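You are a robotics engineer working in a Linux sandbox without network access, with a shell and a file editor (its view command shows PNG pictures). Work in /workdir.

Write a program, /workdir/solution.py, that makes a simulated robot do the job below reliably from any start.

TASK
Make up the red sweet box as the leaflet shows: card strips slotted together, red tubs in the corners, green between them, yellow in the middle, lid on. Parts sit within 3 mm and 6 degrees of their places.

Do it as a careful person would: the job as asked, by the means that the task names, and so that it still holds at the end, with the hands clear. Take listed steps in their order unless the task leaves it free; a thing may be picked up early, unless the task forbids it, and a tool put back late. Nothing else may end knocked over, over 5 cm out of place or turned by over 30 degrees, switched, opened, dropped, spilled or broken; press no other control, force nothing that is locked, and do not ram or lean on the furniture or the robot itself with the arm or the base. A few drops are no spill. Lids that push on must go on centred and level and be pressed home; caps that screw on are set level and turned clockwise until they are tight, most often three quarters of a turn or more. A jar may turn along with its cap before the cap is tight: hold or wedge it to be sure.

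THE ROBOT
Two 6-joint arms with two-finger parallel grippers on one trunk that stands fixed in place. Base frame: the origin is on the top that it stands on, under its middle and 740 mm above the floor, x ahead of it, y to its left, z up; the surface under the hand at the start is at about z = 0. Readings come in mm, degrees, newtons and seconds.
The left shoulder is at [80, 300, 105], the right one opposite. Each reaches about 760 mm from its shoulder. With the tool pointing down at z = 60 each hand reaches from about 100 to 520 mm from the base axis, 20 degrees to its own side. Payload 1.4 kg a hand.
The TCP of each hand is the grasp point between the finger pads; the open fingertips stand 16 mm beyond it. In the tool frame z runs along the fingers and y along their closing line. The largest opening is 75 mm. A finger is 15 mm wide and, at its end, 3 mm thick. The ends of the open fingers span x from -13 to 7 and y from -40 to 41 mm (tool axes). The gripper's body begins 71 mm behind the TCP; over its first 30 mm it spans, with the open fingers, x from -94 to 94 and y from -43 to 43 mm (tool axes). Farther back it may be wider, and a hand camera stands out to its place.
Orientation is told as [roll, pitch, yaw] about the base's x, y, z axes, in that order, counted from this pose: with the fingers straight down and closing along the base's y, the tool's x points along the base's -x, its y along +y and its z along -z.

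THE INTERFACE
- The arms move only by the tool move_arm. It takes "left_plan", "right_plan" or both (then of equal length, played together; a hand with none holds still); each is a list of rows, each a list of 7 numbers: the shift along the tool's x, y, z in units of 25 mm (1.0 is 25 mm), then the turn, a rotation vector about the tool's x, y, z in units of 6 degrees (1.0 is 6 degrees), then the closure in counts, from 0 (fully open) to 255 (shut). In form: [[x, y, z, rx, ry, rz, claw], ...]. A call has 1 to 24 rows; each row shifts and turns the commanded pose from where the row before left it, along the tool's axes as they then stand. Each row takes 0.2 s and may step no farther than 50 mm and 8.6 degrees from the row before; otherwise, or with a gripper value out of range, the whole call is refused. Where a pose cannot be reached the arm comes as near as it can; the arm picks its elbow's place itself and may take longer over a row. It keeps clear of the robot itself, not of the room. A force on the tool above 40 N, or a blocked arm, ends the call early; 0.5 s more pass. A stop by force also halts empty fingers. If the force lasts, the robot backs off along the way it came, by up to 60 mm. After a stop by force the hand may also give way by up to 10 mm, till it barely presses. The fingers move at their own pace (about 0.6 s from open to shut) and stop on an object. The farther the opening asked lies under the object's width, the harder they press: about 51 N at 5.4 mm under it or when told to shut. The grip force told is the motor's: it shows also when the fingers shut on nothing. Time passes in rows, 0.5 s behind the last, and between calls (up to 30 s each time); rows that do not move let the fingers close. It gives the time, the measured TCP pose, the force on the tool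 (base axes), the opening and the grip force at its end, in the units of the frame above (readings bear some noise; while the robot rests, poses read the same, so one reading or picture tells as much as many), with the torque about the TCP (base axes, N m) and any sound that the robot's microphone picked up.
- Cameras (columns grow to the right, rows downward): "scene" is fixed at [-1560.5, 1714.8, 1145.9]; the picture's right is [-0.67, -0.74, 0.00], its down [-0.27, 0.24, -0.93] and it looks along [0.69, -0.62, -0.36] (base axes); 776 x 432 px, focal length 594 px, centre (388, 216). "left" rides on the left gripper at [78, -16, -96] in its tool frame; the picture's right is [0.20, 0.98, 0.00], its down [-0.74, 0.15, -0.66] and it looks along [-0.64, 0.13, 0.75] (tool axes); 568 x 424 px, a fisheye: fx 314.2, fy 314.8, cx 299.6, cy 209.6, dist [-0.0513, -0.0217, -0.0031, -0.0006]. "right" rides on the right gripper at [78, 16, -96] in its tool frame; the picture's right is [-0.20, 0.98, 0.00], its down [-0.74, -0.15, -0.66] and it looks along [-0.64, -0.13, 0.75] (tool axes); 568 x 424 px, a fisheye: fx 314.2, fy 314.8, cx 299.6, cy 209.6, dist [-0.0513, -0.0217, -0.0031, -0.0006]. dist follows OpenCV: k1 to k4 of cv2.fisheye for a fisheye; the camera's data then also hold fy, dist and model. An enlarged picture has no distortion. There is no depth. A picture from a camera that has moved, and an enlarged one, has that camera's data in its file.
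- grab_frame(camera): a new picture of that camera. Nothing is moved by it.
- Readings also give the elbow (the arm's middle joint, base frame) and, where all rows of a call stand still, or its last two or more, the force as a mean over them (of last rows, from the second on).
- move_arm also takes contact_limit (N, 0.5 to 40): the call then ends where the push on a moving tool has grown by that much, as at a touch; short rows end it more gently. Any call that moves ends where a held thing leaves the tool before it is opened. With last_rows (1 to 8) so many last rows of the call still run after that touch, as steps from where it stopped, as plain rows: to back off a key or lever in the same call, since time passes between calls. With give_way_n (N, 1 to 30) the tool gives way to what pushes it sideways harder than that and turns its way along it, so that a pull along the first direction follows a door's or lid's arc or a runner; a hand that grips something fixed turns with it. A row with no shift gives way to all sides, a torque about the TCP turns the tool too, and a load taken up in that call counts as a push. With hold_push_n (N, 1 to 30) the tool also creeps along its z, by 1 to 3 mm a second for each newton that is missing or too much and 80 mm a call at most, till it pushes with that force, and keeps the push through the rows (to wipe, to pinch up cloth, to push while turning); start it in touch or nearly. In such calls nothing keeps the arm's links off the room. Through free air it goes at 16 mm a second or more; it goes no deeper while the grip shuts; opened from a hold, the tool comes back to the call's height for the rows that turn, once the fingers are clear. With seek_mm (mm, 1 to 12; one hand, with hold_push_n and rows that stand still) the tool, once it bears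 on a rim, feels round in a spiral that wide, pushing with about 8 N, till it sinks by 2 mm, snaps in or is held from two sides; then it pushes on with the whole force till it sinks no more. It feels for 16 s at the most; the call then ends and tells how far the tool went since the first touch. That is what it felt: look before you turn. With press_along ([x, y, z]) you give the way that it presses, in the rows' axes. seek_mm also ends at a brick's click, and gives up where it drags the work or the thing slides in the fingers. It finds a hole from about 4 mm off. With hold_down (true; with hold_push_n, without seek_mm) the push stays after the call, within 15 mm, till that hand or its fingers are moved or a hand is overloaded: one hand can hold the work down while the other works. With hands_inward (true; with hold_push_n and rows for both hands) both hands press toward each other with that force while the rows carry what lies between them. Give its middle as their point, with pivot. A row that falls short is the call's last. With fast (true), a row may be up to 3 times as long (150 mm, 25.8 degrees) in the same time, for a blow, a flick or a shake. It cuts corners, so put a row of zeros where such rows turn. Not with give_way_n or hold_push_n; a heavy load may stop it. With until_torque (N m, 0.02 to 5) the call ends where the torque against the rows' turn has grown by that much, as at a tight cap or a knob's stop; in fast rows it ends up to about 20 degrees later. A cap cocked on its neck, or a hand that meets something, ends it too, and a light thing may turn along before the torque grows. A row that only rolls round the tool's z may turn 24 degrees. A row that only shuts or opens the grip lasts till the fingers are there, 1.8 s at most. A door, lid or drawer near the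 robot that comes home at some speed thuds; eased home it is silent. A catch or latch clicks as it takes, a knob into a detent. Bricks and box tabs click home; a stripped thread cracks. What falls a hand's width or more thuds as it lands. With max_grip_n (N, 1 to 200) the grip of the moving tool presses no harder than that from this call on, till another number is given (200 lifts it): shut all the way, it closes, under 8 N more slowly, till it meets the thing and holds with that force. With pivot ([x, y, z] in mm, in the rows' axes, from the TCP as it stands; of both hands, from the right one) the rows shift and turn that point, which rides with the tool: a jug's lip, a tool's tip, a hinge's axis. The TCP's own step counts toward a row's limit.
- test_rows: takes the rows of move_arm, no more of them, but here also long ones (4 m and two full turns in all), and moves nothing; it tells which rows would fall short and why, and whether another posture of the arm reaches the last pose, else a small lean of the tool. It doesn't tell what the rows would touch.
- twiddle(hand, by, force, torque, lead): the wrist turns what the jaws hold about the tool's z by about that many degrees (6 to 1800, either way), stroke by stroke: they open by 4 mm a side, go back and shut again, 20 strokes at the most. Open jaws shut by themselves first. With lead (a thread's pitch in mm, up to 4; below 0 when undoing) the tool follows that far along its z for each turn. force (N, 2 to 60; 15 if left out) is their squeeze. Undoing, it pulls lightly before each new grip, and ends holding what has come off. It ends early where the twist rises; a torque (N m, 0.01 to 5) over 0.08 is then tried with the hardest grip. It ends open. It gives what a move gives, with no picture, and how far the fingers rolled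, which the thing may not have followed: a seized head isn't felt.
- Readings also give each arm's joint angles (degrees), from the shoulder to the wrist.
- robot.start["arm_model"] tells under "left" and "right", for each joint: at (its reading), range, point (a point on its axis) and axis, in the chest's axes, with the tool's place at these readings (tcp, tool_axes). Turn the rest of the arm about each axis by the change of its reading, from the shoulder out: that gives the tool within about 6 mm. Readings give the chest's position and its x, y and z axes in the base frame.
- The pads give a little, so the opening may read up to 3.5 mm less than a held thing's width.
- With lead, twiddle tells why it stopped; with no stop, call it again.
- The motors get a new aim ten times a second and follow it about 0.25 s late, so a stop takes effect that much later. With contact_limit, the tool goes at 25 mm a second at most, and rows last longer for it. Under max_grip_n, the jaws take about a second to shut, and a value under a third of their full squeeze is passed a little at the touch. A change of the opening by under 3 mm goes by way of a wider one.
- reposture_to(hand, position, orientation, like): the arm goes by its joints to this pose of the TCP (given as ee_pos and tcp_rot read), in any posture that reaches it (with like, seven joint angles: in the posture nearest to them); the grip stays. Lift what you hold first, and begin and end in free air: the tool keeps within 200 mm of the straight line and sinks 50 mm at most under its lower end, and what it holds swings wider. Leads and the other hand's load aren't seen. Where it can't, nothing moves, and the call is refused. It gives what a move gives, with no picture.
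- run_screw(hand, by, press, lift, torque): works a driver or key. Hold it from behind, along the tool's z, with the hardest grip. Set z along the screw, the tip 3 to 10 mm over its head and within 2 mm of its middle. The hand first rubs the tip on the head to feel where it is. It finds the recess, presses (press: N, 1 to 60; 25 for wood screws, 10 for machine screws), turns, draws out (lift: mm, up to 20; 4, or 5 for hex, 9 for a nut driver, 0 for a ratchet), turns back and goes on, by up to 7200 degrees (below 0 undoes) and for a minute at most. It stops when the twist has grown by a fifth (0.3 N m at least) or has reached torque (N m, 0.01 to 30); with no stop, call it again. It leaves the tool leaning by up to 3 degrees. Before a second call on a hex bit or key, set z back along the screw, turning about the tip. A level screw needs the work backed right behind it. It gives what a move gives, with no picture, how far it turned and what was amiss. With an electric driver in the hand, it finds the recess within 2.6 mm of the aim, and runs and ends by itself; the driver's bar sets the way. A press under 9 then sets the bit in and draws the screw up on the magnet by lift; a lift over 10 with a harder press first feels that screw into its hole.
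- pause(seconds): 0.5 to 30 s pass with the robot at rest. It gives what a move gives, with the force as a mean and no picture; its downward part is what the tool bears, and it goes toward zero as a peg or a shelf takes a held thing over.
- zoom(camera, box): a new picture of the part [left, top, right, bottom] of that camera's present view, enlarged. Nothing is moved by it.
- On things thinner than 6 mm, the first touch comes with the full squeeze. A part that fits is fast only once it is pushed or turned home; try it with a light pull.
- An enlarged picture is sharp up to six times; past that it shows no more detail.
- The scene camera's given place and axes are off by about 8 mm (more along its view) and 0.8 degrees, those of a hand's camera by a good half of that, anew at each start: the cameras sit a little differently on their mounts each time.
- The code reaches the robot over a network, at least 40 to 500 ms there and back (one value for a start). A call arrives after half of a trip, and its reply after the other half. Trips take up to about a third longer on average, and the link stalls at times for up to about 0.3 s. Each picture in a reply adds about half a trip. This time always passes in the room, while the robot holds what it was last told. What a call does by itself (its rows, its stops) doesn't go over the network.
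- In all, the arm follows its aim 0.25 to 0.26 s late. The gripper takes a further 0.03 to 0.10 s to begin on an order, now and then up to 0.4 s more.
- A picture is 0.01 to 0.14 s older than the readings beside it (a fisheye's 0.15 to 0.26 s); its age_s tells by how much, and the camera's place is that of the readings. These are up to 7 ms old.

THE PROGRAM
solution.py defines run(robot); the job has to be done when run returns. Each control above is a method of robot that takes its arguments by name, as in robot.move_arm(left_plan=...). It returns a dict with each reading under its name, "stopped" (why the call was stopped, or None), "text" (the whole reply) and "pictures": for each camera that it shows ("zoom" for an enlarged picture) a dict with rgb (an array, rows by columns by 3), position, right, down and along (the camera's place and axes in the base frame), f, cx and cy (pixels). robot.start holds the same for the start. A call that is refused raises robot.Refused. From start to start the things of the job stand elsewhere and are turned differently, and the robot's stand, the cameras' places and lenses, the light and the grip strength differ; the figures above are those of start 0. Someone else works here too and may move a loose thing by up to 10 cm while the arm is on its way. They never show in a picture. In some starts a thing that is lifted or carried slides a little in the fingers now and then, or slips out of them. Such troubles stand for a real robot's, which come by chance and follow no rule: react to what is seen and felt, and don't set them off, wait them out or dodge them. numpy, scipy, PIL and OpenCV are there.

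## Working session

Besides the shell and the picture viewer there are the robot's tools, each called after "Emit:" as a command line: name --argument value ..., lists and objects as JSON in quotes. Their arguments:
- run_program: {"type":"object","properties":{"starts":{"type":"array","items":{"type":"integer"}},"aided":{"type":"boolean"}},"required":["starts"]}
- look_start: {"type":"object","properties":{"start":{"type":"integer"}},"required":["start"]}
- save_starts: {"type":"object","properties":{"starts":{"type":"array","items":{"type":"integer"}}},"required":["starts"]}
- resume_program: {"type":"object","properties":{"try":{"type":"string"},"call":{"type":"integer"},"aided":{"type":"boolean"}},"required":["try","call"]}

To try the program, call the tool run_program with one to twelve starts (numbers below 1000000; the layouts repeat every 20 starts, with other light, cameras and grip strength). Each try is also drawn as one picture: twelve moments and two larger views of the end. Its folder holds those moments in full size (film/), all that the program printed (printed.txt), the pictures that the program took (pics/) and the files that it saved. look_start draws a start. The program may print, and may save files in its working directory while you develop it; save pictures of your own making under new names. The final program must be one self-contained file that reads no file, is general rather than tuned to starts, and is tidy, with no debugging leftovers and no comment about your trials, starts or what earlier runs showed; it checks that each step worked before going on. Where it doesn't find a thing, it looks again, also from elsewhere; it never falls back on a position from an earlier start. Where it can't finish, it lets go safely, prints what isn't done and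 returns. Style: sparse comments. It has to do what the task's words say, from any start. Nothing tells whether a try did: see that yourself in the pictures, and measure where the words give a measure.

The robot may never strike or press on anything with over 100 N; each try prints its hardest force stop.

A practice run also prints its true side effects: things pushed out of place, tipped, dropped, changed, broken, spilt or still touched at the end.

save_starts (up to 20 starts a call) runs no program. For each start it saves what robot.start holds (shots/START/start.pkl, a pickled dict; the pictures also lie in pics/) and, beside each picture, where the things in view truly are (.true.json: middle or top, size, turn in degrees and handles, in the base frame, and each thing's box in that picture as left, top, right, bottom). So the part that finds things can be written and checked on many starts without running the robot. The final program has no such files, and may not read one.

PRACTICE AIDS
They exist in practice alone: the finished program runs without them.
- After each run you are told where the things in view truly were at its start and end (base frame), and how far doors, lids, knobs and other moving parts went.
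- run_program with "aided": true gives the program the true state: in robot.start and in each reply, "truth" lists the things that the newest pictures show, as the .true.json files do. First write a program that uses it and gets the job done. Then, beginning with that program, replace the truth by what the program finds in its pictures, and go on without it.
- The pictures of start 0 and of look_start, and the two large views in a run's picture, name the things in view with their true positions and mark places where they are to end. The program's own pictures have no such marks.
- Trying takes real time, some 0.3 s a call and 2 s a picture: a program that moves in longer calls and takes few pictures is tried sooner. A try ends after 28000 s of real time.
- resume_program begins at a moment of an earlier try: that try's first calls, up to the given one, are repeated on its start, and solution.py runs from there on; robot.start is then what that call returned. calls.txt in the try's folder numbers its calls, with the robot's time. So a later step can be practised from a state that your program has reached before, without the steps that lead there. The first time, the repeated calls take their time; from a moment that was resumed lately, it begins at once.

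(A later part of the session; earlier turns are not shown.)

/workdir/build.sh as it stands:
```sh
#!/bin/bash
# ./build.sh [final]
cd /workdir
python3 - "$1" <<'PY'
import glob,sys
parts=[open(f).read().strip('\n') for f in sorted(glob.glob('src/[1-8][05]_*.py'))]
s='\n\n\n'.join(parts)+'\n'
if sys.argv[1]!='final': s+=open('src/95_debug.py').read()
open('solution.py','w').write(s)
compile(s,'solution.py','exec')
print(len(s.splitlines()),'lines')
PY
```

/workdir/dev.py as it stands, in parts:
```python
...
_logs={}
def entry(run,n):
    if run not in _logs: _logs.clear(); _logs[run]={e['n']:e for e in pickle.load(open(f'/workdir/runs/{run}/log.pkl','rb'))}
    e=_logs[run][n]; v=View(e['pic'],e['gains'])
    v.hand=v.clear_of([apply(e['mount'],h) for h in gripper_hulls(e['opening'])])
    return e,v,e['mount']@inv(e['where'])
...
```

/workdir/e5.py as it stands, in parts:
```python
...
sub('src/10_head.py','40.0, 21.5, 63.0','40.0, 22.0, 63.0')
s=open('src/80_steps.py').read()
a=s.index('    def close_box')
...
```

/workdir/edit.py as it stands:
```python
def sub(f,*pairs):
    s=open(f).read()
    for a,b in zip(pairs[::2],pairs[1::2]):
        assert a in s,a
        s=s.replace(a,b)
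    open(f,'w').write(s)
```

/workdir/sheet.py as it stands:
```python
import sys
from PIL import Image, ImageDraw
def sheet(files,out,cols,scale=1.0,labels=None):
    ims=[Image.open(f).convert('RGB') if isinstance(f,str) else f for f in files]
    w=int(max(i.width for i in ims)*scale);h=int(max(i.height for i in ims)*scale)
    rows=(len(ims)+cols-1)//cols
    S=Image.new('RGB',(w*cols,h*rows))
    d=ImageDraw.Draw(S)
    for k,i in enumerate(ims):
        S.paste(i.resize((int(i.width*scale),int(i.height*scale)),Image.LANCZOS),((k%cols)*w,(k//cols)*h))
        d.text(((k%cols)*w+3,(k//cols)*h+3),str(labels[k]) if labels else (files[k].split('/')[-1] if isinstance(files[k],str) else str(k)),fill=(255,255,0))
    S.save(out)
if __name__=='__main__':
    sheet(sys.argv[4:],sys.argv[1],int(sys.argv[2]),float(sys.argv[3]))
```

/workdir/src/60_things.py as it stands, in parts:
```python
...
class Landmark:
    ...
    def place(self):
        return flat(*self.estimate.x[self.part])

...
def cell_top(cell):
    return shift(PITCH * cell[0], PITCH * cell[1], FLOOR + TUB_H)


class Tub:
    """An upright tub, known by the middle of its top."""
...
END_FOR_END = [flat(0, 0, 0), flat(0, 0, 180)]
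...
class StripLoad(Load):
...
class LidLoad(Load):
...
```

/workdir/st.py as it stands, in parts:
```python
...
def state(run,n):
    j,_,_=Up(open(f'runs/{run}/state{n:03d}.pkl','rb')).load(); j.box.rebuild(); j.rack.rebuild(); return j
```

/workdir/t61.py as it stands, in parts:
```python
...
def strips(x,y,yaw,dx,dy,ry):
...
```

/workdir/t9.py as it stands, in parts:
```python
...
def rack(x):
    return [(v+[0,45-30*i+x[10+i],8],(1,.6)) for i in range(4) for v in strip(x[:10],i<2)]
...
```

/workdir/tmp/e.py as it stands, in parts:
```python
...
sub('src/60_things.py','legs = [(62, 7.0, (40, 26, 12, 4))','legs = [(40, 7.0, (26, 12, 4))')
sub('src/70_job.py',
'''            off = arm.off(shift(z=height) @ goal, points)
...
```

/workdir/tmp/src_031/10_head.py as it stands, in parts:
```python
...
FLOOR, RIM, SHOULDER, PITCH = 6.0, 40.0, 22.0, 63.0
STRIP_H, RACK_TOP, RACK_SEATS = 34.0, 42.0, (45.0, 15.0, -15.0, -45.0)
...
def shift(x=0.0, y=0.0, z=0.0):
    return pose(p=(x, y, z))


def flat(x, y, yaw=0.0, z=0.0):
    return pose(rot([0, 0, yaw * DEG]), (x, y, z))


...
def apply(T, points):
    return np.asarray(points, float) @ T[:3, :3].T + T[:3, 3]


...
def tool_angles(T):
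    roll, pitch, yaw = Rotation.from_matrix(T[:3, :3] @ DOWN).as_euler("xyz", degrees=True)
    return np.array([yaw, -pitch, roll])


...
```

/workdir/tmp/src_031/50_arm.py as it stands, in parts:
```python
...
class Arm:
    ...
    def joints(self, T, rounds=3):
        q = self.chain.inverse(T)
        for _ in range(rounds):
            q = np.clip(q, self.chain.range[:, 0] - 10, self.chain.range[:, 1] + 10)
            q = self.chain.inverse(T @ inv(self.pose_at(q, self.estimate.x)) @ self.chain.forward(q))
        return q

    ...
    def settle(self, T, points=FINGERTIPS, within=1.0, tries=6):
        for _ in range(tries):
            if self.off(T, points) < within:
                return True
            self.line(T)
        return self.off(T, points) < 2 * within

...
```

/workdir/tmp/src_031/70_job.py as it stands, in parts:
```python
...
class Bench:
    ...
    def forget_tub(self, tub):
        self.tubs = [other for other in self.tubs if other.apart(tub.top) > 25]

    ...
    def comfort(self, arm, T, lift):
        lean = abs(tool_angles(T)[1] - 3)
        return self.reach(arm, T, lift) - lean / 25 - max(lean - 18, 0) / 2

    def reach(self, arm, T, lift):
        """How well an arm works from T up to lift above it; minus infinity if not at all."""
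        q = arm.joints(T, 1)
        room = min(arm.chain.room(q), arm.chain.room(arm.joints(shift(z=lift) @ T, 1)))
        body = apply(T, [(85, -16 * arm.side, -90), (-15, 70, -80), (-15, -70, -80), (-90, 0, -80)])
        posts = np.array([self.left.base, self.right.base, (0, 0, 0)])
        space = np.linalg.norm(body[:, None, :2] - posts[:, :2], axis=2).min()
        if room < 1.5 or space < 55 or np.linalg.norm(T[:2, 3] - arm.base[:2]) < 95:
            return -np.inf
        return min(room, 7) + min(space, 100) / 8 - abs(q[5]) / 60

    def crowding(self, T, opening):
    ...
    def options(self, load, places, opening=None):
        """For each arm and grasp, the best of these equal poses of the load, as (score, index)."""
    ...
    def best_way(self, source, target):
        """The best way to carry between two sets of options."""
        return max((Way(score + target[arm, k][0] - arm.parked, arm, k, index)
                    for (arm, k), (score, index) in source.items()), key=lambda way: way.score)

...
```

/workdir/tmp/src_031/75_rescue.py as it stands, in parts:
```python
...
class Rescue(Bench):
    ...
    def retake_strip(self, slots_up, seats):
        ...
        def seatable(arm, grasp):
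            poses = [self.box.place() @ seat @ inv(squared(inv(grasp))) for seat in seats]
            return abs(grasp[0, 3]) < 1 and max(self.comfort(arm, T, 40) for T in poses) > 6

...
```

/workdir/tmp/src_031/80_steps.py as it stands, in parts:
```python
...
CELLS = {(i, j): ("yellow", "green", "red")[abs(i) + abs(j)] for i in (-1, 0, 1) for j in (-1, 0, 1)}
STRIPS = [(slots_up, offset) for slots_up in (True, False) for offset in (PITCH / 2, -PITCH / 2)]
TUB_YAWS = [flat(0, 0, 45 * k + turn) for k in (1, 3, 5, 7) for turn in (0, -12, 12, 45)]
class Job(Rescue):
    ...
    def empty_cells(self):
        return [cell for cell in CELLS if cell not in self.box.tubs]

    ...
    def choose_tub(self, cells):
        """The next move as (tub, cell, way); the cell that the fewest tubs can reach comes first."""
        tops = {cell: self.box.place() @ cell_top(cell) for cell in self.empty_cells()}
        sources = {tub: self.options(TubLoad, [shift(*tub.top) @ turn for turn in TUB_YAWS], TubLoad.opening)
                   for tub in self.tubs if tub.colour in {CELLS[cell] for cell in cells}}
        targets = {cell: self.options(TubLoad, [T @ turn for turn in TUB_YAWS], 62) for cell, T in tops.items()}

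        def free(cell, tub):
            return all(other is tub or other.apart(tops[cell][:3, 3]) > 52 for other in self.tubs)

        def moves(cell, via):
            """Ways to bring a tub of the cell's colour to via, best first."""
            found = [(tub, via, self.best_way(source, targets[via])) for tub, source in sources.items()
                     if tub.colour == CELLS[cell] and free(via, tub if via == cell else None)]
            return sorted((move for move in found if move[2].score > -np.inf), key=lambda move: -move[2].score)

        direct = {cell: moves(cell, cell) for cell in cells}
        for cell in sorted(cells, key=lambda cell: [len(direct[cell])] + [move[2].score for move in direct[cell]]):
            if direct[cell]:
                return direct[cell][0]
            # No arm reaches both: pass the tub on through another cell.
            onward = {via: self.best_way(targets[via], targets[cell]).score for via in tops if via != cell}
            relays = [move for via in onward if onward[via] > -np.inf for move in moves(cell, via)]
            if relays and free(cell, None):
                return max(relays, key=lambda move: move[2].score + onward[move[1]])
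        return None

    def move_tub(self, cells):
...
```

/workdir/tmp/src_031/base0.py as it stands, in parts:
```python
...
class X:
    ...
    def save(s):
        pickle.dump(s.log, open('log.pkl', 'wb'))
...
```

```bash
cd /workdir && awk -F'[][]' '{split($2,a," "); if (a[1]>=352 && a[1]<=408) print}' runs/034_start50/trace.txt | cut -c1-150 | head -50; python3 - <<'E'
from dev import *
for n in range(83,105):
    entry('034_start50',n); e=_logs['034_start50'][n] if False else None
    import dev
    e=dev._logs['034_start50'][n]
    print(n,e['call'],e['q'].round(1),e['where'][:3,3].round(0),np.round(tool_angles(e['where'])))
E
```

```text
[352 p77 ] settle 4.2 -> 2.0 in 6
[353 p78 ] load green tub 0.98/82 [ 0.  0.  0.  0. -0. -0.] 
[353 p78 ] sight l box 0.96/314  [ 279.  -126.3    0.5] change [-0.2  1.1 -0.   0.  -0.1  0. ]
[359 p78 ] settle 2.9 -> 2.0 in 6
[360 p79 ] load green tub 1.00/84 [ 0. -0. -0. -0. -0. -0.] 
[360 p79 ] sight l box 0.96/305  [ 278.  -124.8    0.4] change [-0.4  0.6 -0.2 -0.  -0.  -0. ]
[366 p79 ] settle 2.7 -> 3.6 in 6
[367 p80 ] load green tub 0.98/82 [-0.1 -0.   0.  -0.   0.  -0. ] 
[367 p80 ] sight l box 0.95/293  [ 277.1 -123.8    0.5] change [-0.5  0.6 -0.7  0.  -0.   0. ]
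[373 p80 ] settle 4.4 -> 1.9 in 6
[377 p81 ] sight l box 0.91/330  [ 278.5 -125.7    0.6] change [ 1.5 -1.9 -0.   0.   0.   0.1]
[380 p82 ] load green tub 1.00/84 [ 0.1  0.  -0.  -0.   0.  -0. ] 
[380 p82 ] sight l box 0.96/297  [ 279.3 -124.8    1.1] change [ 1.1  1.5 -1.2 -0.   0.2  0.5]
[386 p82 ] settle 15.8 -> 2.1 in 6
[387 p83 ] load green tub 0.99/83 [-0. -0.  0. -0. -0. -0.] 
[387 p83 ] sight l box 0.95/310 SURPRISE [ 281.3 -127.3    1. ] change [ 3.4 -4.4  2.9 -0.1 -0.1 -0. ]
[394 p83 ] settle 4.5 -> 1.7 in 6
[395 p84 ] load green tub 0.98/82 [-0.  0. -0. -0.  0. -0.] 
[395 p84 ] sight l box 0.90/286  [ 279.4 -128.8    0.7] change [-1.  -0.9  0.4  0.1  0.  -0.1]
[401 p84 ] settle 2.1 -> 1.7 in 6
[402 p85 ] load green tub 0.98/82 [ 0. -0.  0.  0. -0. -0.] 
[402 p85 ] sight l box 0.91/300  [ 280.1 -130.4    0.5] change [ 0.4 -1.4  0.9 -0.1  0.  -0.1]
[408 p85 ] settle 3.0 -> 6.9 in 6
83 387 [59.3 57.6 21.6 75.3 90.7 -0.9] [ 343. -123.   99.] [-56.  19.   0.]
84 395 [59.5 61.1 13.7 78.5 90.8 -0.8] [ 343. -126.  101.] [-56.  20.   0.]
85 402 [59.5 58.8 18.4 76.  90.6 -1. ] [ 342. -127.  100.] [-56.  20.   0.]
86 409 [59.5 53.2 27.2 69.9 90.2 -1.1] [ 344. -131.  112.] [-57.  23.  -0.]
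87 420 [65.8 22.6 71.5 60.1 90.4 -1.2] [248. -66. 142.] [-63.  19.  -0.]
88 423 [59.6 50.1 30.5 69.8 90.8 -1.1] [ 341. -124.  124.] [-56.  22.   0.]
89 430 [59.5 56.  23.8 74.6 91.1 -0.7] [ 342. -122.  103.] [-56.  19.   1.]
90 438 [59.7 56.6 24.2 72.5 90.7 -0.9] [ 343. -128.   96.] [-56.  20.   0.]
91 445 [59.8 56.1 24.9 72.5 91.  -1. ] [ 342. -127.   97.] [-57.  19.   0.]
92 452 [59.8 53.9 26.8 71.3 90.8 -1.1] [ 342. -127.  108.] [-57.  21.   0.]
93 458 [59.6 49.4 44.9 59.4 90.7 -1. ] [ 342. -124.   66.] [-56.  19.   0.]
94 465 [59.4 48.8 45.7 59.1 91.  -1. ] [ 344. -121.   69.] [-56.  19.   0.]
95 472 [59.5 49.1 46.5 58.4 90.7 -0.9] [ 342. -122.   63.] [-56.  19.   0.]
96 479 [59.5 48.8 46.8 58.5 90.7 -0.9] [ 341. -121.   64.] [-56.  19.   0.]
97 486 [59.4 49.  45.8 58.9 90.4 -0.9] [ 343. -122.   67.] [-56.  19.  -0.]
98 496 [66.1 22.3 72.2 59.8 90.6 -1. ] [246. -65. 141.] [-63.  19.   0.]
99 499 [59.6 50.5 27.9 71.3 95.  10.6] [ 343. -123.  133.] [-44.  24.  -1.]
100 506 [59.6 58.1 21.4 75.6 95.  10.6] [ 344. -122.   96.] [-44.  19.   1.]
101 514 [59.8 53.1 27.5 70.8 94.8 10.6] [ 343. -127.  111.] [-44.  22.  -0.]
102 521 [59.8 53.6 30.5 70.5 94.7 10.8] [ 341. -123.   94.] [-44.  19.   0.]
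103 528 [59.7 52.5 29.3 70.7 94.8 10.5] [ 346. -123.  109.] [-44.  21.  -0.]
104 538 [65.4 21.4 73.  59.1 90.6 -1.1] [252. -62. 143.] [-62.  19.  -0.]
```

```bash
cd /workdir && cat > t63.py <<'E'
import pickle,glob,re,numpy as np
rows=[]
for r in sorted(glob.glob('runs/034_*')+glob.glob('runs/029_*')+glob.glob('runs/030_*')):
    L={e['n']:(e['q'],e['load'] and e['load'][0],e['where']) for e in pickle.load(open(r+'/log.pkl','rb'))}
    for p,a,b,n in re.findall(r'p(\d+)\s*\] settle (\S+) -> (\S+) in (\d+)',open(r+'/trace.txt').read()):
        q,l,w=L[int(p)]
        if l: rows.append((q[2],float(b),int(n),int(r[-2:]),q[1],w[2,3]))
R=np.array(rows); np.save('tmp/settle.npy',R)
for lo,hi in ((0,15),(15,20),(20,25),(25,30),(30,35),(35,40),(40,45),(45,50),(50,60),(60,80),(80,180)):
    s=R[(R[:,0]>=lo)&(R[:,0]<hi)]
    if len(s): print(lo,hi,len(s),'fail(>1.6) %.2f'%(s[:,1]>1.6).mean(),'mean %.1f tries %.1f'%(s[:,1].mean(),s[:,2].mean()),sorted(set(s[s[:,1]>1.6,3].astype(int).tolist())))
E
python3 t63.py; cat src/40_kinematics.py
```

```text
0 15 2 fail(>1.6) 1.00 mean 2.5 tries 6.0 [30, 50]
15 20 5 fail(>1.6) 0.80 mean 3.5 tries 6.0 [50]
20 25 14 fail(>1.6) 0.86 mean 2.7 tries 6.0 [23, 30, 50]
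25 30 18 fail(>1.6) 0.72 mean 2.5 tries 5.1 [23, 30, 48, 50]
30 35 16 fail(>1.6) 0.44 mean 1.8 tries 5.4 [23, 30, 50]
35 40 14 fail(>1.6) 0.21 mean 1.4 tries 5.4 [23, 48]
40 45 16 fail(>1.6) 0.25 mean 1.4 tries 5.1 [28, 30, 48, 50]
45 50 55 fail(>1.6) 0.29 mean 1.3 tries 4.7 [28, 30, 31, 35, 48, 50]
50 60 137 fail(>1.6) 0.22 mean 1.1 tries 4.2 [23, 24, 28, 30, 31, 35, 48, 51, 53, 55, 56, 59]
60 80 278 fail(>1.6) 0.09 mean 0.8 tries 3.0 [23, 28, 31, 35, 48, 50, 51, 54, 55, 56, 58]
80 180 264 fail(>1.6) 0.02 mean 0.6 tries 2.4 [31, 48, 50]
# ---------------------------------------------------------------- kinematics

def angle_about(axis, u, v):
    return np.arctan2(axis @ np.cross(u, v), u @ v - (axis @ u) * (axis @ v)) / DEG


class Chain:
    """An arm's joints (degrees): a swivel, three parallel hinges and a crossed wrist pair."""

    def __init__(self, start, hand):
        model = start["arm_model"][hand]
        real = np.linalg.norm(model["axis"], axis=1) > 0.5
        chest = pose(np.array(start["chest axes"]).T, start["chest position"])
        self.at, self.range = np.array(model["at"])[real], np.array(model["range"])[real]
        self.points = apply(chest, np.array(model["point"])[real])
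        self.axes = unit(np.array(model["axis"])[real] @ chest[:3, :3].T)
        u, _, v = np.linalg.svd(np.array(model["tool_axes"]).T)
        self.home = chest @ pose(u @ v, model["tcp"])
        self.wrist = self.points[5] + self.axes[5] * ((self.points[4] - self.points[5]) @ self.axes[5])

    def turn(self, joint, angle):
        R = rot(self.axes[joint] * angle * DEG)
        return pose(R, self.points[joint] - R @ self.points[joint])

    def forward(self, q):
        T = self.home
        for joint in range(5, -1, -1):
            T = self.turn(joint, q[joint] - self.at[joint]) @ T
        return T

    def inverse(self, T):
        """Joint angles for a pose; the elbow comes out negative where it is too far away."""
        a, p = self.axes, self.points
        moved = T @ inv(self.home)
        swivel = angle_about(a[0], self.wrist - p[0], apply(moved, self.wrist) - p[0])
        moved = self.turn(0, -swivel) @ moved
        last = moved[:3, :3] @ a[5]
        tilt = np.sign(a[1] @ np.cross(a[4], a[5])) * (np.arcsin(a[1] @ last) - np.arcsin(a[1] @ a[5])) / DEG
        pitch = angle_about(a[1], self.turn(4, tilt)[:3, :3] @ a[5], last)
        R = rot(a[1] * pitch * DEG)
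        reach = apply(moved, self.wrist) + R @ (p[3] - self.wrist) - p[1]
        upper, fore = p[2] - p[1], p[3] - p[2]
        cosine = (reach @ reach - upper @ upper - fore @ fore) / 2 / np.sqrt((upper @ upper) * (fore @ fore))
        bend = np.arccos(max(cosine, -1)) / DEG if cosine < 1 else 100 * (1 - cosine)
        elbow = bend - angle_about(a[1], upper, fore)
        shoulder = angle_about(a[1], apply(self.turn(2, elbow), p[3]) - p[1], reach)
        roll = angle_about(a[5], a[4], (R @ self.turn(4, tilt)[:3, :3]).T @ moved[:3, :3] @ a[4])
        return self.at + [swivel, shoulder, elbow, pitch - shoulder - elbow, tilt, roll]

    def room(self, q):
        """Degrees left to the nearest joint limit; a stretched elbow counts as one."""
        left = np.minimum(q - self.range[:, 0], self.range[:, 1] - q)
        return min(left.min(), (q[2] - 12) / 3)
```

```bash
cd /workdir && python3 - <<'E'
from edit import sub
sub('src/70_job.py',
'''        return self.reach(arm, T, lift) - lean / 25 - max(lean - 18, 0) / 2

    def reach(self, arm, T, lift):
        """How well an arm works from T up to lift above it; minus infinity if not at all."""
        q = arm.joints(T, 1)
        room = min(arm.chain.room(q), arm.chain.room(arm.joints(shift(z=lift) @ T, 1)))
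''','''        return self.reach(arm, T, lift, 38) - lean / 25 - max(lean - 18, 0) / 2

    def reach(self, arm, T, lift, bend=0):
        """How well an arm works from T up to lift above it; minus infinity if not at all.

        Fine moves want the elbow bent by at least bend.
        """
        q, raised = arm.joints(T, 1), arm.joints(shift(z=lift) @ T, 1)
        room = min(arm.chain.room(q), arm.chain.room(raised))
''',
"        return min(room, 7) + min(space, 100) / 8 - abs(q[5]) / 60\n",
"        return min(room, 7) + min(space, 100) / 8 - abs(q[5]) / 60 - max(bend - raised[2], 0)\n")
sub('src/75_rescue.py',"max(self.comfort(arm, T, 40) for T in poses) > 6","max(self.reach(arm, T, 40) for T in poses) > 7")
sub('src/80_steps.py',
'''            if direct[cell]:
                return direct[cell][0]
            # No arm reaches both: pass the tub on through another cell.
            onward = {via: self.best_way(targets[via], targets[cell]).score for via in tops if via != cell}
            relays = [move for via in onward if onward[via] > -np.inf for move in moves(cell, via)]
            if relays and free(cell, None):
                return max(relays, key=lambda move: move[2].score + onward[move[1]])
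        return None
''','''            # Where no arm reaches both well, the tub is passed on through another cell.
            rated = [(move[2].score, move) for move in direct[cell]]
            for via in set(tops) - {cell} if free(cell, None) else ():
                onward = self.best_way(targets[via], targets[cell]).score
                rated += [((move[2].score + onward) / 2 - 12, move) for move in moves(cell, via) if onward > -np.inf]
            if rated:
                return max(rated, key=lambda option: option[0])[1]
        return None
''')
E
cat > t64.py <<'E'
from st import *
from multiprocessing import Pool
import sys
L={0:(334,-41,0,404,-246,-12,377,220,350,-456),2:(244,-110,-1,276,-307,-7,261,170,355,-570),3:(395,-85,3,401,-313,0,375,180,438,-533),
4:(347,2,-4,370,-195,0,375,280,378,-410),5:(262,-104,0,248,-309,-9,269,176,280,-510),7:(342,69,1,326,-150,-8,325,330,343,-386),8:(392,-84,2,374,-309,12,365,180,487,-576),
9:(323,-98,4,316,-297,-3,300,170,444,-533),10:(281,-135,-2,286,-349,-3,325,130,330,-580),13:(253,-154,2,281,-346,-2,275,130,296,-585),14:(220,-140,1,254,-347,14,267,125,340,-604),
15:(377,3,10,356,-204,1,375,280,402,-401),19:(218,-55,-3,237,-264,-7,267,219,316,-495),'a':(400,-150,0,410,-360,0,420,130,460,-600),'b':(385,65,0,390,-150,0,400,340,430,-380),'c':(330,-160,0,340,-370,0,350,110,400,-600)}
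def trial(k):
    a=L[k]; j=state(sys.argv[1],int(sys.argv[2])); e=j.estimate
    e.x[j.box.part]=a[:3]; e.x[j.rack.part]=a[3:6]; tray=flat(a[6],a[7],0)
    col={(-1,1):'green',(-1,0):'red',(-1,-1):'red',(0,1):'yellow',(0,0):'green',(0,-1):'red',(1,1):'green',(1,0):'green',(1,-1):'red'}
    j.tubs=[Tub(c,apply(tray,(84*i,84*k,62))) for (i,k),c in col.items()]; j.lid=flat(a[8],a[9],10)
    def d(w,load,places,h):
        T=max((P@load.grasps[w.grasp] for P in places),key=lambda T:j.comfort(w.arm,T,h))
        for arm in j.arms: arm.parked=arm is not w.arm
        q=w.arm.joints(shift(z=h)@T)[2]
        return '%s%.0f'%(w.arm.hand[0],tool_angles(T)[1]/10)+('(%.0f)'%q if q<38 else '') if w.score>-np.inf else '--'
    out=[]
    for up,off in STRIPS:
        load=StripLoad(up); seat=max((s for s,k in j.rack.strips.items() if k==up),key=abs); del j.rack.strips[seat]
        seats=[j.box.place()@flat(0,0,0 if up else 90)@shift(y=off,z=RIM)@t for t in END_FOR_END]
        out.append(d(j.best_way(j.options(load,[j.rack.place()@shift(y=seat,z=RACK_TOP)@t for t in END_FOR_END]),j.options(load,seats)),load,seats,40))
    out.append('|'); n=0
    for colours in (("green","yellow"),("green","yellow","red")):
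        while n<20:
            cells=[c for c in j.empty_cells() if CELLS[c] in colours]
            if not cells: break
            m=j.choose_tub(cells) or j.choose_tub(j.empty_cells())
            if not m: out.append('FAIL'); break
            tub,cell,w=m; n+=1; j.forget_tub(tub)
            out.append(d(w,TubLoad,[j.box.place()@cell_top(cell)@t for t in TUB_YAWS],40))
            if CELLS[cell]==tub.colour: j.box.tubs[cell]=Tub(tub.colour,cell_top(cell)[:3,3])
            else: j.tubs.append(Tub(tub.colour,(j.box.place()@cell_top(cell))[:3,3])); out[-1]+='>'
    turns=[flat(0,0,90*k) for k in range(4)]; load=LidLoad(); seats=[j.box.place()@shift(z=SHOULDER)@T for T in turns]
    return f'{k} '+' '.join(out)+' | '+d(j.best_way(j.options(load,[j.lid@T for T in turns]),j.options(load,seats)),load,seats,50)
if __name__=='__main__':
    with Pool(2) as p:
        for l in p.imap(trial,L): print(l,flush=True)
E
ls runs/034_start50/state0* | tr '\n' ' '; OMP_NUM_THREADS=1 timeout 550 python3 t64.py 029_start23 61
```

```text
runs/034_start50/state000.pkl runs/034_start50/state002.pkl runs/034_start50/state004.pkl runs/034_start50/state018.pkl runs/034_start50/state037.pkl runs/034_start50/state052.pkl runs/034_start50/state058.pkl runs/034_start50/state061.pkl runs/034_start50/state092.pkl 0 r-0 r-0 r-0 r-0 | l1 l2 l2 l1 l1 r2 l3 l1 l2 | r1
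2 r-0 r-0 r-0 r-0 | l1 l2 l2 l1 l-1 l2 r1 r1 r2 | r1
3 r-0 r-0 r-0 r-0 | l2 l1> l2 l1> r1 l3 l1 r2 r2 r3 l2 | r1
4 r1 r-0 r-0 r1 | l1 l1 l1 l1 l1 l2 l1 l1 l2 | r1
5 r-0 r-0 r-0 r-0 | l1 l2 l2 l1 l-0 l2 r1 r1 r2 | r1
7 r2 r1 r1 r2 | l-0 l1 l1 l1 l1 l2 l-0 l-0 l1 | r2
8 r-0 r-0 r-0 r-0 | l2 l1> l2 l1> r1 l3 l1 r2 r1 r3 l2 | r3
9 r-0 r-0 r-0 r-0 | l2 l3 l2 l1 l1 r2 r1 r2 r2 | r1
10 r-0 r-0 r-0 r-0 | l2 r2 r3 l2 l1 r-0 r1 r2 r2 | r1
13 r-0 r-0 r-0 r-0 | l2 r2 r3 l2 l1 r-0 r1 r1 r1 | r1
14 r-0 r-0 r-0 r-0 | l2 r2 l2 l1 l1 r-0 r1 r1 r1 | r1
15 r1 r-0 r-0 r1 | l1 l2 l2 l1 l1 l3 l-0 l1 l2 | r2
19 r-0 r-0 r-1 r-0 | l1 l-0 l1 l1 l-0 r1 l2 l-0 l1 | r1
a r-0 r-0 r-0 r-0 | l2> l2(34)> r1 r-0 l2> r1 l3 l2(34) r2 r1 r2 l3(37) | r2
b r3 r1 r1 r2(34) | l1 l1 l1 l1 l1 l2 l1 l-0 l2 | r2(30)
c r-0 r-0 r-0 r-0 | l3 r2 r3 l2 l2 r-0 r1 r1 r2 | r2
```

```bash
cd /workdir && python3 - <<'E'
from edit import sub
sub('src/80_steps.py',
'''                rated += [((move[2].score + onward) / 2 - 12, move) for move in moves(cell, via) if onward > -np.inf]
''','''                rated += [(min(move[2].score, onward) + max(move[2].score, onward) / 10 - 15, move)
                          for move in moves(cell, via) if onward > -np.inf]
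''')
E
OMP_NUM_THREADS=1 timeout 550 python3 t64.py 034_start50 61; grep -h "TAKE lid" runs/034*/trace.txt | cut -c1-100; ./build.sh
```

```text
0 r-0 r-0 r-0 r-0 | l1 l2 l2 l1 l1 r2 l3 l2 l1 | r1
2 r-0 r-0 r-0 r-0 | l1 l2(36) l2 l1 l-0 l2 r1 r2 r2 | r1
3 r1 r-0 r-0 r1 | l2(34) l1> l2 l1> r2 l1> r1 l2 r2 r2 l2(37) l2 | r2
4 r1 r-0 r-0 r1 | l1 l2 l1 l1 l1 l2 l1 l2 l-0 | r2
5 r-0 r-0 r-0 r-0 | l1 l2(35) l2 l1 l-0 l2 r1 r2 r2 | r1
7 r2 r1 r1 r2 | l-0 l1 l1 l1 l1 l2 l-0 l-0 l1 | r2
8 r1 r-0 r-0 r1 | l2(37) l1> l2 l1> r2 l1> r1 l2 r2 r2 r3 l2 | r3
9 r-0 r-0 r-0 r-0 | l2 l3 l3 l1 l1 r2 r1 r2 r2 | r2
10 r-0 r-0 r-0 r-0 | l2 r2 r3 l2 l1 r2 r1 r1 r2 | r1
13 r-0 r-0 r-0 r-0 | l2 r2 r3 l2 l1 r-0 r1 r2 r2 | r1
14 r-0 r-0 r-0 r-0 | l2 r2 l2 l1 l1 r-0 r1 r1 r2 | r1
15 r1 r1 r-0 r2 | l1 l2 l2 l1 l1 l3 l2 l2 l-0 | r2
19 r-0 r-0 r-1 r-0 | l-0 l-0 l1 l1 l-0 r2 l2 l-0 l1 | r1
a r-0 r-0 r-0 r-0 | l2> l3> r1 r-0 l2> r1 l3 l3 r2 r1 r3 l3 | r3
b r3 r2 r2 r2(32) | l1 l1 l1 l1 l1 l-0 l-0 l1 l2 | r3
c r-0 r-0 r-0 r-0 | l3 r2 r3 l2 l2 r2 r1 r2 r2 | r2
[741 p156] TAKE lid right at [ 471.4 -572.6    2.9] tool [-28.   20.2  -0.1]
[810 p161] TAKE lid right at [ 336.6 -538.5    1.2] tool [-64.    9.8  -0. ]
[506 p119] TAKE lid right at [ 388.7 -484.2    1.7] tool [-51.   10.1  -0.1]
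[629 p143] TAKE lid right at [ 303.3 -582.7    1.2] tool [-64.   10.2  -0.1]
[475 p112] TAKE lid right at [ 326.  -609.5    0.7] tool [-31.5   9.8  -0.1]
[544 p121] TAKE lid right at [ 404.  -403.2    1.4] tool [-5.  20.2 -0.1]
[567 p125] TAKE lid right at [ 288.8 -470.5    1.4] tool [-14.   10.2  -0.1]
[466 p108] TAKE lid right at [ 310.  -534.3    1.2] tool [-31.  10.   0.]
[504 p116] TAKE lid right at [ 460.7 -483.9    1.7] tool [-32.4  10.3  -0. ]
[476 p109] TAKE lid right at [ 315.6 -497.4    0.7] tool [-52.   10.2  -0. ]
2226 lines
```

Emit:
run_program --starts '[63,68,70,69,73,75,67,88,83,90]'

```text
start 63: the program ran to its end; ended at 1429 s after 917 calls; force stops 0; side effects: none; picture: runs/035_start63/film.png
truly, at the start (base frame, mm): red sweet box middle [395.0, -85.0, 20.0], turned -87.0 degrees; slotted card strip middle [402.0, -268.0, 25.0], turned 0.0 degrees; slotted card strip middle [401.0, -298.0, 25.0], turned 0.0 degrees; slotted card strip middle [401.0, -328.0, 25.0], turned 0.0 degrees; slotted card strip middle [401.0, -358.0, 25.0], turned 0.0 degrees; pistachio tub middle [291.0, 264.0, 35.0], turned -115.0 degrees; red date tub middle [291.0, 180.0, 35.0], turned -68.0 degrees; red date tub middle [291.0, 96.0, 35.0], turned -71.0 degrees; kumquat tub middle [375.0, 264.0, 35.0], turned -74.0 degrees; pistachio tub middle [375.0, 180.0, 35.0], turned -77.0 degrees; red date tub middle [375.0, 96.0, 35.0], turned -80.0 degrees; pistachio tub middle [458.0, 277.0, 35.0], turned -20.0 degrees; pistachio tub middle [461.0, 171.0, 35.0], turned 15.0 degrees; red date tub middle [459.0, 96.0, 35.0], turned -89.0 degrees; sweet box lid middle [438.0, -533.0, 36.0], turned -73.0 degrees; strip rack middle [401.0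, -313.0, 10.0], turned -90.0 degrees
truly, at the end (base frame, mm): red sweet box middle [395.0, -85.0, 20.0], turned -87.0 degrees; slotted card strip middle [393.0, -54.0, 23.0], turned 3.0 degrees; slotted card strip middle [396.0, -117.0, 23.0], turned 3.0 degrees; slotted card strip middle [427.0, -83.0, 23.0], turned 93.0 degrees; slotted card strip middle [364.0, -87.0, 23.0], turned 93.0 degrees; pistachio tub middle [392.0, -22.0, 33.0], turned -171.0 degrees; red date tub middle [461.0, -144.0, 33.0], turned -78.0 degrees; red date tub middle [336.0, -152.0, 33.0], turned -82.0 degrees; kumquat tub middle [395.0, -85.0, 33.0], turned -130.0 degrees; pistachio tub middle [333.0, -90.0, 33.0], turned -74.0 degrees; red date tub middle [329.0, -26.0, 33.0], turned -1.0 degrees; pistachio tub middle [398.0, -148.0, 33.0], turned -64.0 degrees; pistachio tub middle [459.0, -81.0, 33.0], turned 24.0 degrees; red date tub middle [455.0, -20.0, 33.0], turned -99.0 degrees; sweet box lid middle [395.0, -86.0, 58.0], turned 3.0 degrees; strip rack middle [401.0, -313.0, 10.0], turned -90.0 degrees
[328 p72 ] TROUBLE the strip does not go into its place
The box is made up.

start 68: the program ran to its end; ended at 1006 s after 736 calls; force stops 0; side effects: none; picture: runs/035_start68/film.png
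truly, at the start (base frame, mm): 
truly, at the end (base frame, mm): red sweet box middle [392.0, -84.0, 20.0], turned -178.0 degrees; slotted card strip middle [391.0, -52.0, 23.0], turned 2.0 degrees; slotted card strip middle [394.0, -115.0, 23.0], turned 2.0 degrees; slotted card strip middle [424.0, -83.0, 23.0], turned 92.0 degrees; slotted card strip middle [361.0, -85.0, 23.0], turned 92.0 degrees; pistachio tub middle [394.0, -147.0, 33.0], turned -159.0 degrees; red date tub middle [459.0, -144.0, 33.0], turned -109.0 degrees; red date tub middle [332.0, -149.0, 33.0], turned -80.0 degrees; kumquat tub middle [393.0, -83.0, 33.0], turned -129.0 degrees; pistachio tub middle [329.0, -87.0, 33.0], turned -75.0 degrees; red date tub middle [327.0, -23.0, 33.0], turned -12.0 degrees; pistachio tub middle [455.0, -81.0, 33.0], turned -114.0 degrees; pistachio tub middle [389.0, -21.0, 33.0], turned -108.0 degrees; red date tub middle [453.0, -19.0, 33.0], turned -99.0 degrees; sweet box lid middle [392.0, -83.0, 58.0], turned -87.0 degrees; strip rack middle [374.0, -309.0, 10.0], turned -78.0 degrees
The box is made up.

start 70: the program ran to its end; ended at 920 s after 633 calls; force stops 0; side effects: none; picture: runs/035_start70/film.png
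truly, at the start (base frame, mm): 
truly, at the end (base frame, mm): red sweet box middle [281.0, -135.0, 20.0], turned -92.0 degrees; slotted card strip middle [282.0, -104.0, 23.0], turned -2.0 degrees; slotted card strip middle [279.0, -166.0, 23.0], turned -2.0 degrees; slotted card strip middle [312.0, -137.0, 23.0], turned 88.0 degrees; slotted card strip middle [249.0, -134.0, 23.0], turned 88.0 degrees; pistachio tub middle [283.0, -72.0, 33.0], turned 155.0 degrees; red date tub middle [347.0, -74.0, 33.0], turned -79.0 degrees; red date tub middle [216.0, -196.0, 33.0], turned -103.0 degrees; kumquat tub middle [280.0, -135.0, 33.0], turned -130.0 degrees; pistachio tub middle [278.0, -198.0, 33.0], turned -99.0 degrees; red date tub middle [220.0, -69.0, 33.0], turned -1.0 degrees; pistachio tub middle [343.0, -138.0, 33.0], turned -138.0 degrees; pistachio tub middle [217.0, -133.0, 33.0], turned -86.0 degrees; red date tub middle [341.0, -201.0, 33.0], turned -178.0 degrees; sweet box lid middle [280.0, -134.0, 58.0], turned -2.0 degrees; strip rack middle [286.0, -349.0, 10.0], turned -93.0 degrees
The box is made up.

start 69: the program ran to its end; ended at 1021 s after 628 calls; force stops 0; side effects: none; picture: runs/035_start69/film.png
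truly, at the start (base frame, mm): 
truly, at the end (base frame, mm): red sweet box middle [323.0, -98.0, 20.0], turned -86.0 degrees; slotted card strip middle [320.0, -67.0, 23.0], turned 4.0 degrees; slotted card strip middle [324.0, -130.0, 23.0], turned 4.0 degrees; slotted card strip middle [354.0, -97.0, 23.0], turned 94.0 degrees; slotted card strip middle [291.0, -101.0, 23.0], turned 93.0 degrees; pistachio tub middle [319.0, -35.0, 33.0], turned 126.0 degrees; red date tub middle [391.0, -158.0, 33.0], turned 161.0 degrees; red date tub middle [256.0, -39.0, 33.0], turned 12.0 degrees; kumquat tub middle [323.0, -98.0, 33.0], turned -126.0 degrees; pistachio tub middle [327.0, -160.0, 33.0], turned -129.0 degrees; red date tub middle [265.0, -165.0, 33.0], turned -88.0 degrees; pistachio tub middle [385.0, -94.0, 33.0], turned -125.0 degrees; pistachio tub middle [260.0, -102.0, 33.0], turned -82.0 degrees; red date tub middle [381.0, -32.0, 33.0], turned -85.0 degrees; sweet box lid middle [323.0, -98.0, 58.0], turned 4.0 degrees; strip rack middle [316.0, -297.0, 10.0], turned -93.0 degrees
The box is made up.

start 73: the program ran to its end; ended at 988 s after 512 calls; force stops 0; side effects: none; picture: runs/035_start73/film.png
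truly, at the start (base frame, mm): red sweet box middle [253.0, -154.0, 20.0], turned -88.0 degrees; slotted card strip middle [282.0, -301.0, 25.0], turned -2.0 degrees; slotted card strip middle [281.0, -331.0, 25.0], turned -2.0 degrees; slotted card strip middle [280.0, -361.0, 25.0], turned -2.0 degrees; slotted card strip middle [279.0, -391.0, 25.0], turned -2.0 degrees; pistachio tub middle [191.0, 214.0, 35.0], turned -115.0 degrees; red date tub middle [191.0, 130.0, 35.0], turned -68.0 degrees; red date tub middle [191.0, 46.0, 35.0], turned -71.0 degrees; kumquat tub middle [275.0, 214.0, 35.0], turned -74.0 degrees; pistachio tub middle [275.0, 130.0, 35.0], turned -77.0 degrees; red date tub middle [275.0, 46.0, 35.0], turned -80.0 degrees; pistachio tub middle [359.0, 214.0, 35.0], turned -83.0 degrees; pistachio tub middle [359.0, 130.0, 35.0], turned -86.0 degrees; red date tub middle [359.0, 46.0, 35.0], turned -89.0 degrees; sweet box lid middle [296.0, -585.0, 36.0], turned -95.0 degrees; strip rack middle [281.0, -346.0, 10.0], turned -92.0 degrees
truly, at the end (base frame, mm): red sweet box middle [253.0, -154.0, 20.0], turned -88.0 degrees; slotted card strip middle [252.0, -122.0, 23.0], turned 2.0 degrees; slotted card strip middle [254.0, -186.0, 23.0], turned 2.0 degrees; slotted card strip middle [285.0, -153.0, 23.0], turned 92.0 degrees; slotted card strip middle [222.0, -155.0, 23.0], turned 92.0 degrees; pistachio tub middle [250.0, -91.0, 33.0], turned -169.0 degrees; red date tub middle [318.0, -215.0, 33.0], turned -167.0 degrees; red date tub middle [193.0, -219.0, 33.0], turned 169.0 degrees; kumquat tub middle [253.0, -154.0, 33.0], turned -95.0 degrees; pistachio tub middle [255.0, -217.0, 33.0], turned -74.0 degrees; red date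 tub middle [188.0, -94.0, 33.0], turned 1.0 degrees; pistachio tub middle [190.0, -157.0, 33.0], turned -85.0 degrees; pistachio tub middle [316.0, -152.0, 33.0], turned -107.0 degrees; red date tub middle [315.0, -88.0, 33.0], turned -86.0 degrees; sweet box lid middle [253.0, -155.0, 58.0], turned 2.0 degrees; strip rack middle [281.0, -346.0, 10.0], turned -92.0 degrees
The box is made up.

start 75: the program ran to its end; ended at 953 s after 621 calls; force stops 0; side effects: none; picture: runs/035_start75/film.png
truly, at the start (base frame, mm): 
truly, at the end (base frame, mm): red sweet box middle [377.0, 3.0, 20.0], turned 100.0 degrees; slotted card strip middle [371.0, 34.0, 23.0], turned 10.0 degrees; slotted card strip middle [382.0, -28.0, 23.0], turned 10.0 degrees; slotted card strip middle [408.0, 9.0, 23.0], turned 100.0 degrees; slotted card strip middle [346.0, -3.0, 23.0], turned 100.0 degrees; pistachio tub middle [365.0, 64.0, 33.0], turned 167.0 degrees; red date tub middle [450.0, -47.0, 33.0], turned -101.0 degrees; red date tub middle [304.0, 54.0, 33.0], turned 7.0 degrees; kumquat tub middle [378.0, 4.0, 33.0], turned -120.0 degrees; pistachio tub middle [439.0, 15.0, 33.0], turned -111.0 degrees; red date tub middle [428.0, 76.0, 33.0], turned -23.0 degrees; pistachio tub middle [315.0, -9.0, 33.0], turned -104.0 degrees; pistachio tub middle [388.0, -59.0, 33.0], turned -132.0 degrees; red date tub middle [326.0, -70.0, 33.0], turned 148.0 degrees; sweet box lid middle [377.0, 4.0, 58.0], turned -80.0 degrees; white tub tray middle [375.0, 280.0, 7.0], turned -90.0 degrees
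The box is made up.

start 67: the program ran to its end; ended at 874 s after 579 calls; force stops 0; side effects: none; picture: runs/035_start67/film.png
truly, at the start (base frame, mm): 
truly, at the end (base frame, mm): red sweet box middle [342.0, 69.0, 20.0], turned -89.0 degrees; slotted card strip middle [342.0, 101.0, 23.0], turned 1.0 degrees; slotted card strip middle [342.0, 38.0, 23.0], turned 1.0 degrees; slotted card strip middle [374.0, 69.0, 23.0], turned 91.0 degrees; slotted card strip middle [311.0, 68.0, 23.0], turned 91.0 degrees; pistachio tub middle [341.0, 133.0, 33.0], turned 156.0 degrees; red date tub middle [279.0, 131.0, 33.0], turned -33.0 degrees; red date tub middle [404.0, 133.0, 33.0], turned -25.0 degrees; kumquat tub middle [342.0, 69.0, 33.0], turned -151.0 degrees; pistachio tub middle [342.0, 7.0, 33.0], turned -120.0 degrees; red date tub middle [406.0, 7.0, 33.0], turned -123.0 degrees; pistachio tub middle [405.0, 71.0, 33.0], turned -148.0 degrees; pistachio tub middle [279.0, 68.0, 33.0], turned -117.0 degrees; red date tub middle [280.0, 5.0, 33.0], turned 138.0 degrees; sweet box lid middle [342.0, 70.0, 58.0], turned 1.0 degrees; white tub tray middle [325.0, 330.0, 7.0], turned -90.0 degrees
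The box is made up.

start 88: the program ran to its end; ended at 1058 s after 704 calls; force stops 0; side effects: none; picture: runs/035_start88/film.png
truly, at the start (base frame, mm): 
truly, at the end (base frame, mm): red sweet box middle [392.0, -84.0, 20.0], turned -178.0 degrees; slotted card strip middle [391.0, -52.0, 23.0], turned 2.0 degrees; slotted card strip middle [393.0, -115.0, 23.0], turned 2.0 degrees; slotted card strip middle [424.0, -82.0, 23.0], turned 92.0 degrees; slotted card strip middle [361.0, -85.0, 23.0], turned 92.0 degrees; pistachio tub middle [394.0, -146.0, 33.0], turned -170.0 degrees; red date tub middle [458.0, -144.0, 33.0], turned -108.0 degrees; red date tub middle [333.0, -150.0, 33.0], turned -80.0 degrees; kumquat tub middle [393.0, -82.0, 33.0], turned -129.0 degrees; pistachio tub middle [329.0, -87.0, 33.0], turned -75.0 degrees; red date tub middle [327.0, -24.0, 33.0], turned 1.0 degrees; pistachio tub middle [456.0, -80.0, 33.0], turned -114.0 degrees; pistachio tub middle [390.0, -19.0, 33.0], turned -108.0 degrees; red date tub middle [453.0, -18.0, 33.0], turned -111.0 degrees; sweet box lid middle [392.0, -84.0, 58.0], turned -88.0 degrees; strip rack middle [374.0, -309.0, 10.0], turned -78.0 degrees
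The box is made up.

start 83: the program ran to its end; ended at 1103 s after 712 calls; force stops 0; side effects: none; picture: runs/035_start83/film.png
truly, at the start (base frame, mm): red sweet box middle [395.0, -85.0, 20.0], turned -87.0 degrees; slotted card strip middle [402.0, -268.0, 25.0], turned 0.0 degrees; slotted card strip middle [401.0, -298.0, 25.0], turned 0.0 degrees; slotted card strip middle [401.0, -328.0, 25.0], turned 0.0 degrees; slotted card strip middle [401.0, -358.0, 25.0], turned 0.0 degrees; pistachio tub middle [291.0, 264.0, 35.0], turned -115.0 degrees; red date tub middle [291.0, 180.0, 35.0], turned -68.0 degrees; red date tub middle [291.0, 96.0, 35.0], turned -71.0 degrees; kumquat tub middle [375.0, 264.0, 35.0], turned -74.0 degrees; pistachio tub middle [375.0, 180.0, 35.0], turned -77.0 degrees; red date tub middle [375.0, 96.0, 35.0], turned -80.0 degrees; pistachio tub middle [458.0, 277.0, 35.0], turned -20.0 degrees; pistachio tub middle [461.0, 171.0, 35.0], turned 15.0 degrees; red date tub middle [459.0, 96.0, 35.0], turned -89.0 degrees; sweet box lid middle [438.0, -533.0, 36.0], turned -73.0 degrees; strip rack middle [401.0, -313.0, 10.0], turned -90.0 degrees
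truly, at the end (base frame, mm): red sweet box middle [395.0, -85.0, 20.0], turned -87.0 degrees; slotted card strip middle [393.0, -54.0, 23.0], turned 3.0 degrees; slotted card strip middle [396.0, -117.0, 23.0], turned 3.0 degrees; slotted card strip middle [427.0, -84.0, 23.0], turned 93.0 degrees; slotted card strip middle [363.0, -87.0, 23.0], turned 93.0 degrees; pistachio tub middle [392.0, -22.0, 33.0], turned -137.0 degrees; red date tub middle [328.0, -26.0, 33.0], turned -78.0 degrees; red date tub middle [461.0, -145.0, 33.0], turned -172.0 degrees; kumquat tub middle [395.0, -86.0, 33.0], turned -129.0 degrees; pistachio tub middle [332.0, -88.0, 33.0], turned -74.0 degrees; red date tub middle [336.0, -152.0, 33.0], turned -91.0 degrees; pistachio tub middle [398.0, -149.0, 33.0], turned -74.0 degrees; pistachio tub middle [457.0, -82.0, 33.0], turned 6.0 degrees; red date tub middle [454.0, -20.0, 33.0], turned -99.0 degrees; sweet box lid middle [395.0, -86.0, 58.0], turned 3.0 degrees; strip rack middle [401.0, -312.0, 10.0], turned -90.0 degrees
The box is made up.

start 90: the program ran to its end; ended at 901 s after 604 calls; force stops 0; side effects: none; picture: runs/035_start90/film.png
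truly, at the start (base frame, mm): 
truly, at the end (base frame, mm): red sweet box middle [281.0, -135.0, 20.0], turned -92.0 degrees; slotted card strip middle [282.0, -103.0, 23.0], turned -2.0 degrees; slotted card strip middle [279.0, -166.0, 23.0], turned -2.0 degrees; slotted card strip middle [312.0, -136.0, 23.0], turned 88.0 degrees; slotted card strip middle [249.0, -133.0, 23.0], turned 88.0 degrees; pistachio tub middle [283.0, -72.0, 33.0], turned -172.0 degrees; red date tub middle [346.0, -74.0, 33.0], turned -80.0 degrees; red date tub middle [215.0, -195.0, 33.0], turned -46.0 degrees; kumquat tub middle [281.0, -135.0, 33.0], turned -130.0 degrees; pistachio tub middle [278.0, -198.0, 33.0], turned -100.0 degrees; red date tub middle [220.0, -69.0, 33.0], turned -2.0 degrees; pistachio tub middle [344.0, -137.0, 33.0], turned -126.0 degrees; pistachio tub middle [218.0, -132.0, 33.0], turned -85.0 degrees; red date tub middle [342.0, -201.0, 33.0], turned -179.0 degrees; sweet box lid middle [281.0, -135.0, 58.0], turned -2.0 degrees; strip rack middle [286.0, -349.0, 10.0], turned -93.0 degrees
The box is made up.
```

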